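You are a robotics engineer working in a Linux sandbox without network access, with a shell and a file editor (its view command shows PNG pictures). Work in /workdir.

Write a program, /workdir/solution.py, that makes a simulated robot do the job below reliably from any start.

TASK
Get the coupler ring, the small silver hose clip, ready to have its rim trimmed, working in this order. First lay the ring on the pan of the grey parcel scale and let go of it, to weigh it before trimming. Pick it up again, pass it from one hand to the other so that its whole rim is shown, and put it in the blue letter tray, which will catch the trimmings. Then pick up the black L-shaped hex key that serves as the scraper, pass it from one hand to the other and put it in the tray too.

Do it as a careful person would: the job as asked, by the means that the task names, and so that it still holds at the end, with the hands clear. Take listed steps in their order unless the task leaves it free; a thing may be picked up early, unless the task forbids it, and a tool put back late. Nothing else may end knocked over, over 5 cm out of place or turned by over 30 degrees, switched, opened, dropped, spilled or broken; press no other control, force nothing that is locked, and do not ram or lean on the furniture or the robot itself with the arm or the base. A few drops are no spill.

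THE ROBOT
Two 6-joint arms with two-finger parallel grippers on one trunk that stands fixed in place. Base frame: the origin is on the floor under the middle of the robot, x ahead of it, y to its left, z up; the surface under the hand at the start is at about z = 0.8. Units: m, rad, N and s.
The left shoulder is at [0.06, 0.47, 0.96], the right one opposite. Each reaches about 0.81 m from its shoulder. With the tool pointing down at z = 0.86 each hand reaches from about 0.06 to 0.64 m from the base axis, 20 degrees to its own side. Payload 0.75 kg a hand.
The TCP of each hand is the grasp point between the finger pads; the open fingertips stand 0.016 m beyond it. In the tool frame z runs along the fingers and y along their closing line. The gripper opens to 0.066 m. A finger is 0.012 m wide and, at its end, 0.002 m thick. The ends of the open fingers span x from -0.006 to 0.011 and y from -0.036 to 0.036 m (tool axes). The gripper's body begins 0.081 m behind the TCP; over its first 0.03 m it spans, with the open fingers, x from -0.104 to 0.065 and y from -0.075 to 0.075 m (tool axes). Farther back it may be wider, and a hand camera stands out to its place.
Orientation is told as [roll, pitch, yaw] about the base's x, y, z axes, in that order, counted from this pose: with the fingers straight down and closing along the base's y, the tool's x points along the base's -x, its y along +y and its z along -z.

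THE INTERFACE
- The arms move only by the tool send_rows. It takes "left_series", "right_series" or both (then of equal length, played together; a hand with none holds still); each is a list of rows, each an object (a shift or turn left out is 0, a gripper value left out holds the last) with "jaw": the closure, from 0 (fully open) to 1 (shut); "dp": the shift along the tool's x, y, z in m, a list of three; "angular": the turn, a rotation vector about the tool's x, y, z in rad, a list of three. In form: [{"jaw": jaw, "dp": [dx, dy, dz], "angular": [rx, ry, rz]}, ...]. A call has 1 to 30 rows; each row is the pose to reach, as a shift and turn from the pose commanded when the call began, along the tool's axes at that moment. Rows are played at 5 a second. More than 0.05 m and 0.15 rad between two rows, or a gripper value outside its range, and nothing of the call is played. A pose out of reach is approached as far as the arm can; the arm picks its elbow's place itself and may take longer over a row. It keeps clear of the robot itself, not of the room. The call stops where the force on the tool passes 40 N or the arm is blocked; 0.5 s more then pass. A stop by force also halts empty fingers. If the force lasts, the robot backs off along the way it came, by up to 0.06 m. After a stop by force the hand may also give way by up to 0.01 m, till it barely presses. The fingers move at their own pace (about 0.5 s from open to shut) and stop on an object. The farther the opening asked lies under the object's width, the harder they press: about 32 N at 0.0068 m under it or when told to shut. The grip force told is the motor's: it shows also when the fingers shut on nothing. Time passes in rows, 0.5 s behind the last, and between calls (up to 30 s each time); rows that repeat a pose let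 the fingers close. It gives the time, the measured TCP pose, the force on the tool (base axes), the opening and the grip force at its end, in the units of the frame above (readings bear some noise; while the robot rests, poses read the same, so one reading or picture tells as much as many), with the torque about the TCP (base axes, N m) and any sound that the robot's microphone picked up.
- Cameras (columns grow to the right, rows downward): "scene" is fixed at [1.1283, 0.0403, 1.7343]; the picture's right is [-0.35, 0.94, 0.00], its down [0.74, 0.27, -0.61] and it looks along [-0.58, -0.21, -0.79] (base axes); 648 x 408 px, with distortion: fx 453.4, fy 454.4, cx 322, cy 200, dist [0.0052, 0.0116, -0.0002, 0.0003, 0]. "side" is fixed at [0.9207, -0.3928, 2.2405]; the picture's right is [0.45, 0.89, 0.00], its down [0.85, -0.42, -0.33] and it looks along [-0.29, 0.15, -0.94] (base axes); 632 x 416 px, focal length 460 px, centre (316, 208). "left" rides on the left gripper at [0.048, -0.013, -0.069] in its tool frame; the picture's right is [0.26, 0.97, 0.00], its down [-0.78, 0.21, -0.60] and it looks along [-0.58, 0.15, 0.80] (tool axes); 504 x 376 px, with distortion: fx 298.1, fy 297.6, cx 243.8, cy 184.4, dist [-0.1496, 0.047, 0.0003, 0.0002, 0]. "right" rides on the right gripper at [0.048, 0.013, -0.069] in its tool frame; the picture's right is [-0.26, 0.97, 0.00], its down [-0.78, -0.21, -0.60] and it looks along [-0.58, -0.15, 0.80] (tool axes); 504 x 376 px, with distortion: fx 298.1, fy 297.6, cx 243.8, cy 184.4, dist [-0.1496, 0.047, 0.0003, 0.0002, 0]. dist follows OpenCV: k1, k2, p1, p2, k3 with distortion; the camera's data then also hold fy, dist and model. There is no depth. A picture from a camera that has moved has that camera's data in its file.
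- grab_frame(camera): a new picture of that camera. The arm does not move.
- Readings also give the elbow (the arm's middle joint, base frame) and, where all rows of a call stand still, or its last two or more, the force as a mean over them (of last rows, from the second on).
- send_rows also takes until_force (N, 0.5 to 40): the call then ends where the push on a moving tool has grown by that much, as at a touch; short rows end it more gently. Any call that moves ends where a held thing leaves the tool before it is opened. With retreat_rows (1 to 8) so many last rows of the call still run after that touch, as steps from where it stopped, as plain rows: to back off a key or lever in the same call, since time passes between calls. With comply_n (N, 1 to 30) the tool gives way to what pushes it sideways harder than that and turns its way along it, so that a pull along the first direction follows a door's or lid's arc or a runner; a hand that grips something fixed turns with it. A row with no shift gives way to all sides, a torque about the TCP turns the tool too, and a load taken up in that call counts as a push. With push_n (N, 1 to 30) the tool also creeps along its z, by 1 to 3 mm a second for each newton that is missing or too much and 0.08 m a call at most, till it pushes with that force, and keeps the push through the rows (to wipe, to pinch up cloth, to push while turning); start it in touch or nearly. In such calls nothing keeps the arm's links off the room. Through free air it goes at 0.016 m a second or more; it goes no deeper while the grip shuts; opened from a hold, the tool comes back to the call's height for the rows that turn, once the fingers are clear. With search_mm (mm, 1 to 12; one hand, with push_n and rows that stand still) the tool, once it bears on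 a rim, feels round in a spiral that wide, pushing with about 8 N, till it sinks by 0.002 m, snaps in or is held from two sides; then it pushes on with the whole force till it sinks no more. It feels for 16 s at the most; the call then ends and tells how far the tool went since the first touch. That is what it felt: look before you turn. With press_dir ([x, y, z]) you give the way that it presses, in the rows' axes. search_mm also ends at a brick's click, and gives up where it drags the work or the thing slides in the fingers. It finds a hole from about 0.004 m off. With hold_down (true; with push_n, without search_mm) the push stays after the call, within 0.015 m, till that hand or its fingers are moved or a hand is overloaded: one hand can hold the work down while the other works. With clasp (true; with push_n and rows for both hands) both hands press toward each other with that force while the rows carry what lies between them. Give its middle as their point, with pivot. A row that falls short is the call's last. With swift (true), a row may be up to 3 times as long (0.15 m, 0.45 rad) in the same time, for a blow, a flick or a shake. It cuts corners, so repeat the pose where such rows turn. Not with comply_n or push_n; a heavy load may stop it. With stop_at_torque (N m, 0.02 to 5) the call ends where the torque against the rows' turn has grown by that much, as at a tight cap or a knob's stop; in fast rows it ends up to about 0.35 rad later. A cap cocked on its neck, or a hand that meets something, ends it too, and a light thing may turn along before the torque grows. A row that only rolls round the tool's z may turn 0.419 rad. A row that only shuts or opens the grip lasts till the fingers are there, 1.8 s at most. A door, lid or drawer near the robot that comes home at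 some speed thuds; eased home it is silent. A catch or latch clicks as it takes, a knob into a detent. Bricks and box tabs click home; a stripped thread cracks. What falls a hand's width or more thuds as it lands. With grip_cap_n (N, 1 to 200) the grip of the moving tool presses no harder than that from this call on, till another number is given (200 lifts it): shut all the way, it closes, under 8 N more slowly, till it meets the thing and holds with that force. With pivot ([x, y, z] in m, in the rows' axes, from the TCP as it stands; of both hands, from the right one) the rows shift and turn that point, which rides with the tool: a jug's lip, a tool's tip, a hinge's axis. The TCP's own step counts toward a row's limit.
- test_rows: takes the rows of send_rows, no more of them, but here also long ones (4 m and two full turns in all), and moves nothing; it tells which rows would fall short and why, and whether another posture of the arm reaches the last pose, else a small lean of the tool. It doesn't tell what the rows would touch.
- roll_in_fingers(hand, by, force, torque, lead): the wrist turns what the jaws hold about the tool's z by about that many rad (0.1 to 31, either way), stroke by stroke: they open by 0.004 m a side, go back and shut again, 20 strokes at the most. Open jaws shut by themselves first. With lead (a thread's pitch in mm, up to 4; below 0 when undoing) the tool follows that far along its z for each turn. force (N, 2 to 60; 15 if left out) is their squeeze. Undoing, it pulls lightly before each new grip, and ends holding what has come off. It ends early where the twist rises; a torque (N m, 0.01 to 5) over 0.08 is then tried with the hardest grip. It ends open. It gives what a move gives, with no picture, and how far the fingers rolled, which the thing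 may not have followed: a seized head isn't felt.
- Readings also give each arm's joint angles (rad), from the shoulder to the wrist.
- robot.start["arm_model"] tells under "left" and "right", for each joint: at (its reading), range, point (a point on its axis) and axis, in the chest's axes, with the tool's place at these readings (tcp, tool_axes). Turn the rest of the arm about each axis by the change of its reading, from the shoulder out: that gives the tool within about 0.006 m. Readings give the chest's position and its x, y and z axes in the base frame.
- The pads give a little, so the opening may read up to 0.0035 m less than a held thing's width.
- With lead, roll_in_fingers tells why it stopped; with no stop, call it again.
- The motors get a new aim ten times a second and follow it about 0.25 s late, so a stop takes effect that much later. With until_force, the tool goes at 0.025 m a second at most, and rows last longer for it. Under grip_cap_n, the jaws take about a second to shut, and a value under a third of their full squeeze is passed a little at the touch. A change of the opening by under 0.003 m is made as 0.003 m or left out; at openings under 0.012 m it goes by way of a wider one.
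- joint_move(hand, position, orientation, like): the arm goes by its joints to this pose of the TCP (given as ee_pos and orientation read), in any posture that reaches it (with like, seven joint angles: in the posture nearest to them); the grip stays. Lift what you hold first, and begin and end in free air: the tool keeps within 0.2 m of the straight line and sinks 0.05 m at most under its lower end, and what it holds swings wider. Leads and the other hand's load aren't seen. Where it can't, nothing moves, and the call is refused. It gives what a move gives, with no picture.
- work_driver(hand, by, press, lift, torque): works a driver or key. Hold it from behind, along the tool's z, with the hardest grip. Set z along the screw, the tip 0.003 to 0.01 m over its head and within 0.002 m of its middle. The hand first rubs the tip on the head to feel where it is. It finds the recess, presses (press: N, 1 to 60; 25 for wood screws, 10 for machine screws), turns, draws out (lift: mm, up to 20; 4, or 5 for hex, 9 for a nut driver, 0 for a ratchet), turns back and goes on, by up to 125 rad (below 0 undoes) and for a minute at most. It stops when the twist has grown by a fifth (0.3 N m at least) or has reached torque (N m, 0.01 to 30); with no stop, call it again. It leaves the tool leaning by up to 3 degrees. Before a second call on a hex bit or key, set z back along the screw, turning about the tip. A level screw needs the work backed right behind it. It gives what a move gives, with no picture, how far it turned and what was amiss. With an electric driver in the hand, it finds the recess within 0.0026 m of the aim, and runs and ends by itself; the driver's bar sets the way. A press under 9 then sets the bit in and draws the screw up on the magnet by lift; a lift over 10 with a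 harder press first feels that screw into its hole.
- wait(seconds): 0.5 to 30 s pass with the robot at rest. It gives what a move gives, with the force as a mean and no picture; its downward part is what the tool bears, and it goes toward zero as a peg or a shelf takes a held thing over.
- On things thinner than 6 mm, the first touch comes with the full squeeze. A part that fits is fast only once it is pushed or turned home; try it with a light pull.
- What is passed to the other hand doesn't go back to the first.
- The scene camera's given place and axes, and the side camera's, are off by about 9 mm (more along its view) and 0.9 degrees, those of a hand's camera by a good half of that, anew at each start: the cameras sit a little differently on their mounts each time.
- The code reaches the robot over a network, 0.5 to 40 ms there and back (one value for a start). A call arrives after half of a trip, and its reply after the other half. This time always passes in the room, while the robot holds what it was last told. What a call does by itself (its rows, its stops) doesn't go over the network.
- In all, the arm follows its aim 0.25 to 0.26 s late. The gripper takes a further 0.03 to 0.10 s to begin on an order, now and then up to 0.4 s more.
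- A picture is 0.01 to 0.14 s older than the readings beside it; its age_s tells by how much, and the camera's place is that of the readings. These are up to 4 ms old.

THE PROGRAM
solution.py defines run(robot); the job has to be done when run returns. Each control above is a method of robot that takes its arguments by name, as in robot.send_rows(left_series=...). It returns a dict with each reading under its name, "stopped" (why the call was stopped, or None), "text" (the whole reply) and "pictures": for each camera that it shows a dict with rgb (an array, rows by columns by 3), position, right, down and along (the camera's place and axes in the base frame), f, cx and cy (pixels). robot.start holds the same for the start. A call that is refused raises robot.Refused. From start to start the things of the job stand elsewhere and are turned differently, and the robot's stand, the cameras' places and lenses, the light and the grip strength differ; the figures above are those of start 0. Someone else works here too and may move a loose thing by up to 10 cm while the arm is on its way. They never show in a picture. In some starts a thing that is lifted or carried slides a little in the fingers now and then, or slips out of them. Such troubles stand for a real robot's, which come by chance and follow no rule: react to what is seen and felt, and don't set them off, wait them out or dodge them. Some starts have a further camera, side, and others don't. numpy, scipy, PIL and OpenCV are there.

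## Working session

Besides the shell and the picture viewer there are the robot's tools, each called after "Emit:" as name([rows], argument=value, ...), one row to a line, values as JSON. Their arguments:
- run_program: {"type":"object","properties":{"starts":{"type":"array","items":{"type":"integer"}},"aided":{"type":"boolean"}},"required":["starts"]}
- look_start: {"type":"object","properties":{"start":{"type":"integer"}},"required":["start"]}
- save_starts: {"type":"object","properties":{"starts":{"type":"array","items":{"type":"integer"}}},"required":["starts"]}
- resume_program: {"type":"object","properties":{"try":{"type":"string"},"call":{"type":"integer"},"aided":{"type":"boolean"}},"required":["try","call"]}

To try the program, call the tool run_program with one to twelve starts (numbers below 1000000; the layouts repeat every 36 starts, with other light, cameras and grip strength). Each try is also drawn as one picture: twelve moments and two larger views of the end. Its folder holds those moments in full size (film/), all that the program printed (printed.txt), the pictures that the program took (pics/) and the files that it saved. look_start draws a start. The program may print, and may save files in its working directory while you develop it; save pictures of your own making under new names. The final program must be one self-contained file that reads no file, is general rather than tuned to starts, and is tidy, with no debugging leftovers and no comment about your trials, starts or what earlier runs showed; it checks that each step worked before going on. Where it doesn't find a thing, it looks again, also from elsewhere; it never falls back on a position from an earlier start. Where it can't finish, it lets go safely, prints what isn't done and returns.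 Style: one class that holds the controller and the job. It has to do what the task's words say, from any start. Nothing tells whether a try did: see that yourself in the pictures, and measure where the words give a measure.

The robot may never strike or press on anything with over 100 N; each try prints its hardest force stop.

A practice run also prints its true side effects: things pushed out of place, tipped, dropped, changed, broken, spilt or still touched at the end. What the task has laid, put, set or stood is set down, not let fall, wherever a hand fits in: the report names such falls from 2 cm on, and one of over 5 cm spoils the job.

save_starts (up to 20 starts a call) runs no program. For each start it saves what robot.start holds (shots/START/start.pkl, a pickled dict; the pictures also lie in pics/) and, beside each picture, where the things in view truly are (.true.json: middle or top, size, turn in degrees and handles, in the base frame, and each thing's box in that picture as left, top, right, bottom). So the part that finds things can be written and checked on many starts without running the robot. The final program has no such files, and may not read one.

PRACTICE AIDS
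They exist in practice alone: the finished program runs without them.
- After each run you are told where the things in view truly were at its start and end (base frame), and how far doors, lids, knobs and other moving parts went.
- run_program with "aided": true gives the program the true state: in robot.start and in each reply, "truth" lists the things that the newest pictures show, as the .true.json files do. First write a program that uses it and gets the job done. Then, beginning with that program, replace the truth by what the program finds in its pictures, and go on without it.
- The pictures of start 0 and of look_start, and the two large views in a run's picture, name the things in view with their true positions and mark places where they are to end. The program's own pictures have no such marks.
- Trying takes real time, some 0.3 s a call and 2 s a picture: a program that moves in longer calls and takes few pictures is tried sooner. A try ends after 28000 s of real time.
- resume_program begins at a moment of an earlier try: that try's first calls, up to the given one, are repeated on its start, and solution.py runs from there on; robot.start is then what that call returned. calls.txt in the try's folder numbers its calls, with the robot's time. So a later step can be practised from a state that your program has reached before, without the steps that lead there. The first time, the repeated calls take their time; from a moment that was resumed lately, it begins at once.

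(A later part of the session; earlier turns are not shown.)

```bash
cd /workdir; ls -la . dev runs; cat dev/pbase.py; cat dev/p2.py
```

```text
.:
total 48
drwxr-xr-x  8 agent agent 4096 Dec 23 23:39 .
drwxr-xr-x 22 root  root  4096 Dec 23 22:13 ..
drwxr-xr-x  2 agent agent 4096 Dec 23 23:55 dev
drwxr-xr-x  2 agent agent 4096 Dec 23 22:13 pics
-rw-r--r--  1 agent agent  864 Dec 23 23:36 reach.py
drwxr-xr-x  5 agent agent 4096 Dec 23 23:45 runs
drwxr-xr-x 38 agent agent 4096 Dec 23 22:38 shots
-rw-r--r--  1 agent agent 5807 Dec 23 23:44 solution.py
drwxr-xr-x  3 agent agent 4096 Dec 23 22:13 start0
-rw-r--r--  1 agent agent 1014 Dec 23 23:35 summ.py
drwxr-xr-x  2 agent agent 4096 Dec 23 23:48 v

dev:
total 48
drwxr-xr-x 2 agent agent 4096 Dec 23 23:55 .
drwxr-xr-x 8 agent agent 4096 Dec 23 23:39 ..
-rw-r--r-- 1 agent agent 3729 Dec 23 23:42 fing.pkl
-rw-r--r-- 1 agent agent 3969 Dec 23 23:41 fing.py
-rw-r--r-- 1 agent agent 3771 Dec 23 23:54 fing2.pkl
-rw-r--r-- 1 agent agent 2499 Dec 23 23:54 fing2.py
-rw-r--r-- 1 agent agent  815 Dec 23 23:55 lag.py
-rw-r--r-- 1 agent agent  669 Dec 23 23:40 mont.py
-rw-r--r-- 1 agent agent 1431 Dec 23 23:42 ov.py
-rw-r--r-- 1 agent agent  882 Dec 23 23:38 p1.py
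-rw-r--r-- 1 agent agent 1990 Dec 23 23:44 p2.py
-rw-r--r-- 1 agent agent 3817 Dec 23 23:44 pbase.py

runs:
total 20
drwxr-xr-x 5 agent agent 4096 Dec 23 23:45 .
drwxr-xr-x 8 agent agent 4096 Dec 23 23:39 ..
drwxr-xr-x 4 agent agent 4096 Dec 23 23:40 003_start0
drwxr-xr-x 4 agent agent 4096 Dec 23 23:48 004_start5
drwxr-xr-x 4 agent agent 4096 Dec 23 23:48 004_start8
import numpy as np, cv2, pickle, time
from scipy.spatial.transform import Rotation as Rot
DOWN=np.diag([-1.,1.,-1.])
def rv(v): return Rot.from_rotvec(v).as_matrix()
def tool(az,tilt=0.,roll=0.):
    return rv([0,0,az])@rv([0,-tilt,0])@DOWN@rv([0,0,roll])
class P:
    def __init__(s,robot):
        s.r=robot; s.last=robot.start; s.log=[]; s.cmd={h:s.pose(h) for h in('left','right')}
    def pose(s,h):
        return np.array(s.last[h+'_ee_pos']),Rot.from_euler('xyz',s.last[h+'_orientation']).as_matrix()@DOWN
    def rec(s,tag,r):
        s.log.append((tag,r,{h:(c[0].copy(),c[1].copy()) for h,c in s.cmd.items()}))
    def go(s,h,p=None,R=None,jaw=None,step=.03,hold=0,tag='',**kw):
        p0,R0=s.cmd[h]
        p=p0 if p is None else np.array(p,float); R=R0 if R is None else R
        d=R0.T@(p-p0); w=Rot.from_matrix(R0.T@R).as_rotvec()
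        n=int(max(1,np.ceil(np.linalg.norm(d)/step),np.ceil(np.linalg.norm(w)/.13)))
        rows=[{'dp':list(d*k/n),'angular':list(w*k/n)} for k in range(1,n+1)]
        rows+=[dict(rows[-1]) for _ in range(hold)]
        if jaw is not None:
            for r in rows: r['jaw']=jaw
        s.last=s.r.send_rows(**{h+'_series':rows},**kw); s.cmd[h]=(p,R); s.rec('go'+tag,s.last)
        q,Q=s.pose(h)
        print(tag,h,'cmd',p.round(4),'err mm',((q-p)*1e3).round(1),'deg',np.degrees(Rot.from_matrix(Q@R.T).as_rotvec()).round(1),'F',s.last[h+'_wrist_force'],'w',s.last[h+'_gripper_width'],s.last[h+'_grasp_force'],'t',s.last['clock'],s.last['stopped'])
    def pic(s,c,tag=''):
        r=s.r.grab_frame(camera=c); s.rec('pic'+tag,r); return r
    def save(s): pickle.dump(s.log,open('log.pkl','wb'))
SH={'left':np.array([.06,.47,.96]),'right':np.array([.06,-.47,.96])}
def unit(v): return v/np.linalg.norm(v)
def ik(h,p,R):
    z=R[:,2]; d=p-.1997*z-SH[h]; L=np.linalg.norm(d); a,b=.3059,.3
    az=np.arctan2(d[1],d[0]); el=np.arcsin(d[2]/L); L=min(L,a+b-1e-5)
    up=el+np.arccos((a*a+L*L-b*b)/(2*a*L)); fo=el-np.arccos((b*b+L*L-a*a)/(2*b*L))
    f=np.array([np.cos(az)*np.cos(fo),np.sin(az)*np.cos(fo),np.sin(fo)])
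    y0=unit(np.cross(f,z)); yh=np.array([-np.sin(az),np.cos(az),0])
    return np.array([az,up,fo-up,np.arctan2(np.cross(yh,y0)@f,yh@y0),np.arccos(f@z),np.arctan2(np.cross(y0,R[:,1])@z,y0@R[:,1])]),y0
def frame(z,x):
    z=unit(np.array(z,float)); y=unit(np.cross(z,x)); return np.c_[np.cross(y,z),y,z]
def path(s,h,p,R,jaw=None,tag='',step=.03):
    p0,R0=s.cmd[h]; p=np.array(p,float)
    q0=ik(h,p0,R0)[0][5]; q1=ik(h,p,R)[0][5]
    sw=Rot.align_vectors([R[:,2]],[R0[:,2]])[0].as_rotvec()
    n=int(max(1,np.ceil(np.linalg.norm(p-p0)/step),np.ceil((np.linalg.norm(sw)+abs(q1-q0))/.1)))
    W=[]
    for k in range(1,n+1):
        t=k/n; pk=p0+(p-p0)*t; Rk=rv(sw*t)@R0
        Rk=Rk@rv([0,0,q0+(q1-q0)*t-ik(h,pk,Rk)[0][5]]); W.append((pk,Rk))
    for i in range(0,n,15):
        p0,R0=s.cmd[h]
        rows=[{'dp':list(R0.T@(a-p0)),'angular':list(Rot.from_matrix(R0.T@b).as_rotvec())} for a,b in W[i:i+15]]
        s.last=s.r.send_rows(**{h+'_series':rows}); s.cmd[h]=W[i:i+15][-1]; s.rec('go',s.last)
        if s.last['stopped']: print('STOP',s.last['stopped']); s.cmd[h]=s.pose(h)
    rep(s,h,tag)
def rep(s,h,tag=''):
    q,Q=s.pose(h); p,R=s.cmd[h]
    print(tag,h,'cmd',p.round(4),'err mm',((q-p)*1e3).round(1),'dq mrad',((ik(h,q,Q)[0]-ik(h,p,R)[0])*1e3).round(0),'q',ik(h,q,Q)[0].round(2),s.last[h+'_joint angles'],'F',s.last[h+'_wrist_force'],'t',s.last['clock'], s.last['text'][:150] if not s.last['text'].startswith('clock') else '')
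def settle(s,h,p,R,n=3,tag=''):
    for i in range(n):
        q,Q=s.pose(h); c,C=s.cmd[h]
        if np.linalg.norm(p-q)<.001: break
        s.go(h,c+p-q,R@Q.T@C,tag=tag+' settle'); print('    left to go',((p-s.pose(h)[0])*1e3).round(1))
def truth(r,n): return [t for t in r['truth'] if t['name']==n][0]
def run(robot):
    s=P(robot); h='left'
    for g in ('left','right'):
        for j in (.3,.6,.8,0.):
            s.go(g,jaw=j)
            if j: s.pic(g,'fing')
    path(s,'right',[.3,-.35,1.05],tool(.4))
    for name in ('hose clip','hex key'):
        t=truth(robot.start,name); c=np.array(t['centre']); az=np.arctan2(c[1]-.47,c[0]-.06)
        if name=='hex key': c=np.array(t['handles'][0]); y=np.radians(t['yaw'])
        else: y=np.radians(t['yaw']+90)
        y=az+(y-az+np.pi/2)%np.pi-np.pi/2
        R=tool(y)
        path(s,h,c+[0,0,.08],R)
        if name=='hose clip':
            for k in range(8):
                s.last=robot.wait(seconds=.5 if k<4 else 2); rep(s,h,'wait')
        g=np.array([c[0],c[1],.85])
        path(s,h,g,R); settle(s,h,g,R); s.pic(h,'pre')
        for k in range(20):
            z=s.pose(h)[0][2]; s.go(h,s.cmd[h][0]-[0,0,.01 if z>.835 else .003],tag='down')
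            if k>1 and z<.825 and z-s.pose(h)[0][2]<.0006: break
        pk=s.cmd[h]
        s.pic(h,'low'); s.go(h,jaw=1.,tag='shut'); s.pic(h,'held')
        s.go(h,pk[0]+[0,0,.12]); r=s.pic(h,'lifted'); print(truth(r,name),s.pose(h))
        H=np.array([.42,0,1.0])
        Rg=frame([0,-1,0],[-1,0,0] if name=='hose clip' else [0,0,-1])
        path(s,h,H+[0,.012,0],Rg); r=s.pic(h,'present'); print(truth(r,name),s.pose(h))
        Rr=frame([0,1,0],[0,0,1])
        off=np.array([0,0,0 if name=='hose clip' else -.03])
        path(s,'right',H+off+[0,-.10,0],Rr)
        for d in (.07,.04,.025):
            path(s,'right',H+off+[0,-d,0],Rr); s.pic('right','recv')
        s.pic('left','recv'); s.pic('scene','recv')
        path(s,'right',H+off+[0,-.07,0],Rr)
        path(s,'right',H+off+[0,-.05,.03],frame([0,1,-.5],[0,0,1])); s.pic('right','recv')
        path(s,'right',H+[0,-.15,0],Rr)
        path(s,'right',[.3,-.35,1.05],tool(.4))
        path(s,h,pk[0]+[0,0,.12],pk[1]); s.go(h,pk[0]+[0,0,.02]);s.go(h,pk[0]+[0,0,.002]); s.go(h,jaw=0.); s.go(h,pk[0]+[0,0,.1])
    s.save()
```

```bash
cd /workdir; cat dev/fing2.py; echo ------; cat dev/fing.py; echo -----; cat dev/mont.py; cat shots/0/pics/000_scene.true.json; cat shots/0/pics/000_scene.json; cat shots/0/pics/000_left.json
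```

```text
exec(open('fing.py').read().split('def segs')[0])
def segs(m,w):
    out=[]
    for k,s in enumerate((-1,1)):
        xa,za,xb,zb,yi,sb,sby,xd,yd,zd,sx,sy=m[12*k:12*k+12] if len(m)>12 else m
        y=w/2+yi
        A=np.array([xa,s*y,za]);B=np.array([xb,s*y,zb]);C=B+.03*np.array([-sb,s*sby,-1]);Dd=np.array([xd,s*(y+yd),zd]);E=Dd+.022*np.array([sx,s*sy,-1])
        out+= [(A,B),(B,C),(Dd,E)]
    return out
exec('def pts'+open('fing.py').read().split('def pts')[1].split('m=np.array([.006')[0])
m0,xs=pickle.load(open('fing.pkl','rb'))
m=np.array([.0095,.0175,-.0015,.0175,0.0002,.175,0,.0095,.0012,.0175,.2,.27])
data=[]
for h in M:
    for i in range(36):
        data.append((h,.066,cv2.imread(f'../shots/{i}/pics/000_{h}.png'),len(data)))
for f,w in(('004',.0462),('006',.0264)):
    data.append(('left',w,cv2.imread(f'../runs/003_start0/pics/{f}_left.png'),0))
for st in (5,8):
    L=pickle.load(open(f'../runs/004_start{st}/log.pkl','rb'))
    for t,r,c in L:
        if t=='go': last=r
        if t=='picfing':
            (h,p),=r['pictures'].items(); w=last[h+'_gripper_width']
            if w>.02: data.append((h,w,p['rgb'],st+36*(h=='right')))
G=[gaussian_filter(d[2].max(2).astype(float),.6) for d in data]
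for it,w_ in enumerate((8,5,3,2,2)):
    obs=[]
    for j,(h,w,im,k) in enumerate(data):
        X,T=pts(m,w);u,n=normals(X,T,h,xs[k]); q,c=edges(G[j],u,n,w_); obs.append((q,n,c>8))
    def r1(mm,x,j):
        h,w,im,k=data[j];q,n,ok=obs[j]
        return ((proj(pts(mm,w)[0],h,x)-q)*n).sum(1)*ok
    nm=len(m)
    for gn in range(4):
        N=nm+432;H=np.zeros((N,N));g=np.zeros(N);rr=[]
        for j,d in enumerate(data):
            k=d[3];r=r1(m,xs[k],j);rr.append(r)
            J=np.array([(r1(m+1e-6*e,xs[k],j)-r)/1e-6 for e in np.eye(nm)]+[(r1(m,xs[k]+1e-6*e,j)-r)/1e-6 for e in np.eye(6)]).T
            W=1/(.5**2)/(1+(r/.6)**2); idx=np.r_[np.arange(nm),nm+6*k+np.arange(6)]
            H[np.ix_(idx,idx)]+=J.T@(J*W[:,None]); g[idx]+=J.T@(W*r)
        pr=np.tile(1/np.r_[[.004]*3,[.006]*3]**2,72); H[nm:,nm:]+=np.diag(pr); g[nm:]+=pr*xs.ravel()
        for a,b in((1,3),(1,9),(0,7)):
            v=np.zeros(N);v[a]=1;v[b]=-1;H+=np.outer(v,v)/1e-4**2;g+=v*(m[a]-m[b])/1e-4**2
        dx=-np.linalg.solve(H,g); m=m+dx[:nm]; xs=xs+dx[nm:].reshape(72,6)
    r=np.array(rr)
    print(m.round(5),'med',np.median(abs(r)),'xs',xs.mean(0).round(4),xs.std(0).round(4))
print(np.median(abs(r),1).round(2)); print(np.abs(xs).max(0))
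pickle.dump((m,xs),open('fing2.pkl','wb'))
------
import numpy as np, cv2, pickle
from scipy.spatial.transform import Rotation as Rot
from scipy.ndimage import map_coordinates, gaussian_filter
from scipy.optimize import least_squares
def rv(v): return Rot.from_rotvec(v).as_matrix()
def ortho(A):
    u,_,v=np.linalg.svd(A); return u@v
M={'left':(np.array([.0479,-.0127,-.069]),ortho(np.array([[.2562,.9666,0],[-.7758,.2056,-.5966],[-.5767,.1529,.8026]]))),
   'right':(np.array([.0479,.0127,-.069]),ortho(np.array([[-.2562,.9666,0],[-.7758,-.2056,-.5966],[-.5767,-.1529,.8026]])))}
K=np.array([[298.1,0,243.8],[0,297.6,184.4],[0,0,1]]);D=np.array([-.1496,.047,.0003,.0002,0])
def proj(X,h,x):
    p,A=M[h]; c=(X-p-x[:3])@(rv(x[3:])@A).T
    return cv2.projectPoints(c,np.zeros(3),np.zeros(3),K,D)[0][:,0]
def segs(m,w):
    # m: xa,za,xb,zb, yi, slope_b, xd,yd,zd, sx,sy
    xa,za,xb,zb,yi,sb,xd,yd,zd,sx,sy=m
    out=[]
    for s in(-1,1):
        y=w/2+yi
        A=np.array([xa,s*y,za]);B=np.array([xb,s*y,zb]);C=B+.03*np.array([-sb,0,-1]);Dd=np.array([xd,s*(y+yd),zd]);E=Dd+.022*np.array([sx,s*sy,-1])
        out+= [(A,B),(B,C),(Dd,E)]
    return out
def pts(m,w,n=10):
    t=np.linspace(.12,.88,n)[:,None]
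    S=segs(m,w)
    return np.vstack([a+(b-a)*t for a,b in S]),np.vstack([np.tile((b-a)/np.linalg.norm(b-a),(n,1)) for a,b in S])
SIGN=np.repeat([1,1,-1,-1,-1,1],10)
def normals(X,T,h,x):
    u=proj(X,h,x);t=proj(X+1e-4*T,h,x)-u;t/=np.linalg.norm(t,axis=1)[:,None]
    return u,np.c_[t[:,1],-t[:,0]]*SIGN[:,None]
def samp(g,u): return map_coordinates(g,[u[...,1],u[...,0]],order=1,mode='nearest')
def edges(g,u,n,w):
    s=np.arange(-w,w+.01,.25)
    q=u[:,None]+n[:,None]*s[None,:,None]
    d=samp(g,q+n[:,None]*.7)-samp(g,q-n[:,None]*.7)
    k=d.argmax(1); return q[np.arange(len(u)),k],d.max(1)
m=np.array([.006,.016,-.006,.016,0,.2,.006,.0015,.016,.2,.27])
data=[]
for h in M:
    for i in range(36):
        data.append((h,.066,cv2.imread(f'../shots/{i}/pics/000_{h}.png'),len(data)))
for f,w in(('004',.0462),('006',.0264)):
    data.append(('left',w,cv2.imread(f'../runs/003_start0/pics/{f}_left.png'),0))
G=[gaussian_filter(d[2].max(2).astype(float),.7) for d in data]
G=[np.sqrt(g) for g in G]
xs=np.zeros((72,6))
rng=np.random.default_rng(0)
for j,(h,w,im,k) in enumerate(data[:72]):
    X,T=pts(m,w);u,n=normals(X,T,h,np.zeros(6)); g=gaussian_filter(G[j],2)
    best=[]
    for sl in(slice(0,30),slice(30,60)):
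        sh=np.mgrid[-40:41,-40:41].reshape(2,-1).T
        q=u[sl][None]+sh[:,None]
        sc=np.clip(samp(g,q+n[sl]*2)-samp(g,q-n[sl]*2),-1,2).sum(1)
        best.append(u[sl]+sh[sc.argmax()])
    tgt=np.vstack(best)
    xs[j]=least_squares(lambda x:np.r_[(proj(X,h,x)-tgt).ravel()/5,x[:3]/.003,x[3:]/.005],np.zeros(6),x_scale=1e-3).x
from scipy.sparse import lil_matrix
for it,w_ in enumerate((10,6,3,2)):
    obs=[]
    for j,(h,w,im,k) in enumerate(data):
        X,T=pts(m,w);u,n=normals(X,T,h,xs[k]); q,c=edges(G[j]**2,u,n,w_); obs.append((q,n,c>8))
    def res(v):
        mm=v[:11];x=v[11:].reshape(72,6);r=[]
        for (h,w,im,k),(q,n,ok) in zip(data,obs):
            e=((proj(pts(mm,w)[0],h,x[k])-q)*n).sum(1)*ok
            r.append(e/.5/(1+(e/1.)**2)**.25)
        return np.r_[np.concatenate(r),(x/np.r_[[.003]*3,[.005]*3]).ravel(),(mm[1]-mm[3])/1e-4,(mm[1]-mm[8])/1e-4,(mm[0]-mm[6])/1e-4]
    n=len(data);Sp=lil_matrix((60*n+432+3,11+432));Sp[:60*n,:11]=1;Sp[-3:,:11]=1
    for j,d in enumerate(data): Sp[60*j:60*j+60,11+6*d[3]:17+6*d[3]]=1
    for j in range(432): Sp[60*n+j,11+j]=1
    sc=np.r_[[1e-3]*5,.03,[1e-3]*3,.03,.03,np.tile([1e-3]*3+[.003]*3,72)]
    o=least_squares(res,np.r_[m,xs.ravel()],jac_sparsity=Sp,x_scale=sc,max_nfev=25)
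    m=o.x[:11];xs=o.x[11:].reshape(72,6)
    r=o.fun[:60*n].reshape(n,60)*.5
    print(m.round(5),'rms',np.sqrt((r**2).mean()),np.sqrt((r**2).mean(1)).max(),'xs',xs.mean(0).round(4),xs.std(0).round(4))
print(np.sqrt((r**2).mean(1)).round(2)); print(xs[0]); print(np.abs(xs).max(0))
pickle.dump((m,xs),open('fing.pkl','wb'))
-----
import sys, cv2, numpy as np, glob, os
def mont(files,out,cols=4,scale=1.,size=(504,376)):
    ims=[]
    for f in files:
        im=cv2.imread(f) if isinstance(f,str) else f
        im=cv2.resize(im,(int(size[0]*scale),int(size[1]*scale)),interpolation=cv2.INTER_AREA if scale<1 else cv2.INTER_CUBIC)
        if isinstance(f,str): cv2.putText(im,os.path.basename(f)[:-4],(4,16),0,0.5,(0,255,255),1)
        ims.append(im)
    while len(ims)%cols: ims.append(np.zeros_like(ims[0]))
    cv2.imwrite(out,np.vstack([np.hstack(ims[r:r+cols]) for r in range(0,len(ims),cols)]))
if __name__=='__main__':
    mont(sys.argv[4:],sys.argv[1],int(sys.argv[2]),float(sys.argv[3]))
{"time_s": 0.0, "things": [{"name": "hose clip", "centre": [0.337, 0.019, 0.806], "size": [0.042, 0.049, 0.012], "yaw": -90.0, "tilt": 0, "foot_top_z": [0.8, 0.812], "box": [414, 182, 431, 199]}, {"name": "parcel scale pan", "top": [0.353, -0.27, 0.818], "size": [0.146, 0.14], "yaw": -90.0}, {"name": "rack letter tray", "top": [0.751, -0.181, 0.804], "size": [0.24, 0.33], "yaw": 48.0}, {"name": "hex key", "centre": [0.303, -0.105, 0.802], "size": [0.095, 0.036, 0.005], "yaw": -147.0, "tilt": 0, "foot_top_z": [0.8, 0.805], "handles": [[0.303, -0.087, 0.802]], "box": [369, 157, 392, 182]}, {"name": "parcel scale tare button", "centre": [0.249, -0.325, 0.819], "handles": [[0.249, -0.325, 0.821]], "moves": "slides", "axis": [0.0, 0.0, -1.0], "now": -0.0, "shut_open": [0.0, 0.002], "box": [309, 131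, 315, 136]}, {"name": "parcel scale", "centre": [0.335, -0.27, 0.809], "size": [0.17, 0.22, 0.018], "yaw": -90.0, "tilt": 0, "foot_top_z": [0.8, 0.818], "box": [277, 128, 359, 197]}]}{"position": [1.1283, 0.0403, 1.7343], "right": [-0.346, 0.9382, 0.0], "down": [0.7409, 0.2733, -0.6135], "along": [-0.5756, -0.2123, -0.7897], "f": 453.4, "cx": 322.0, "cy": 200.0, "fy": 454.4, "dist": [0.0052, 0.0116, -0.0002, 0.0003, 0], "model": "radial", "age_s": 0.056}{"position": [0.2419, 0.0197, 1.1198], "right": [-0.255, 0.9668, 0.0142], "down": [0.78, 0.1969, 0.5939], "along": [0.5714, 0.1626, -0.8044], "f": 298.1, "cx": 243.8, "cy": 184.4, "fy": 297.6, "dist": [-0.1496, 0.047, 0.0003, 0.0002, 0], "model": "radial", "age_s": 0.028}
```

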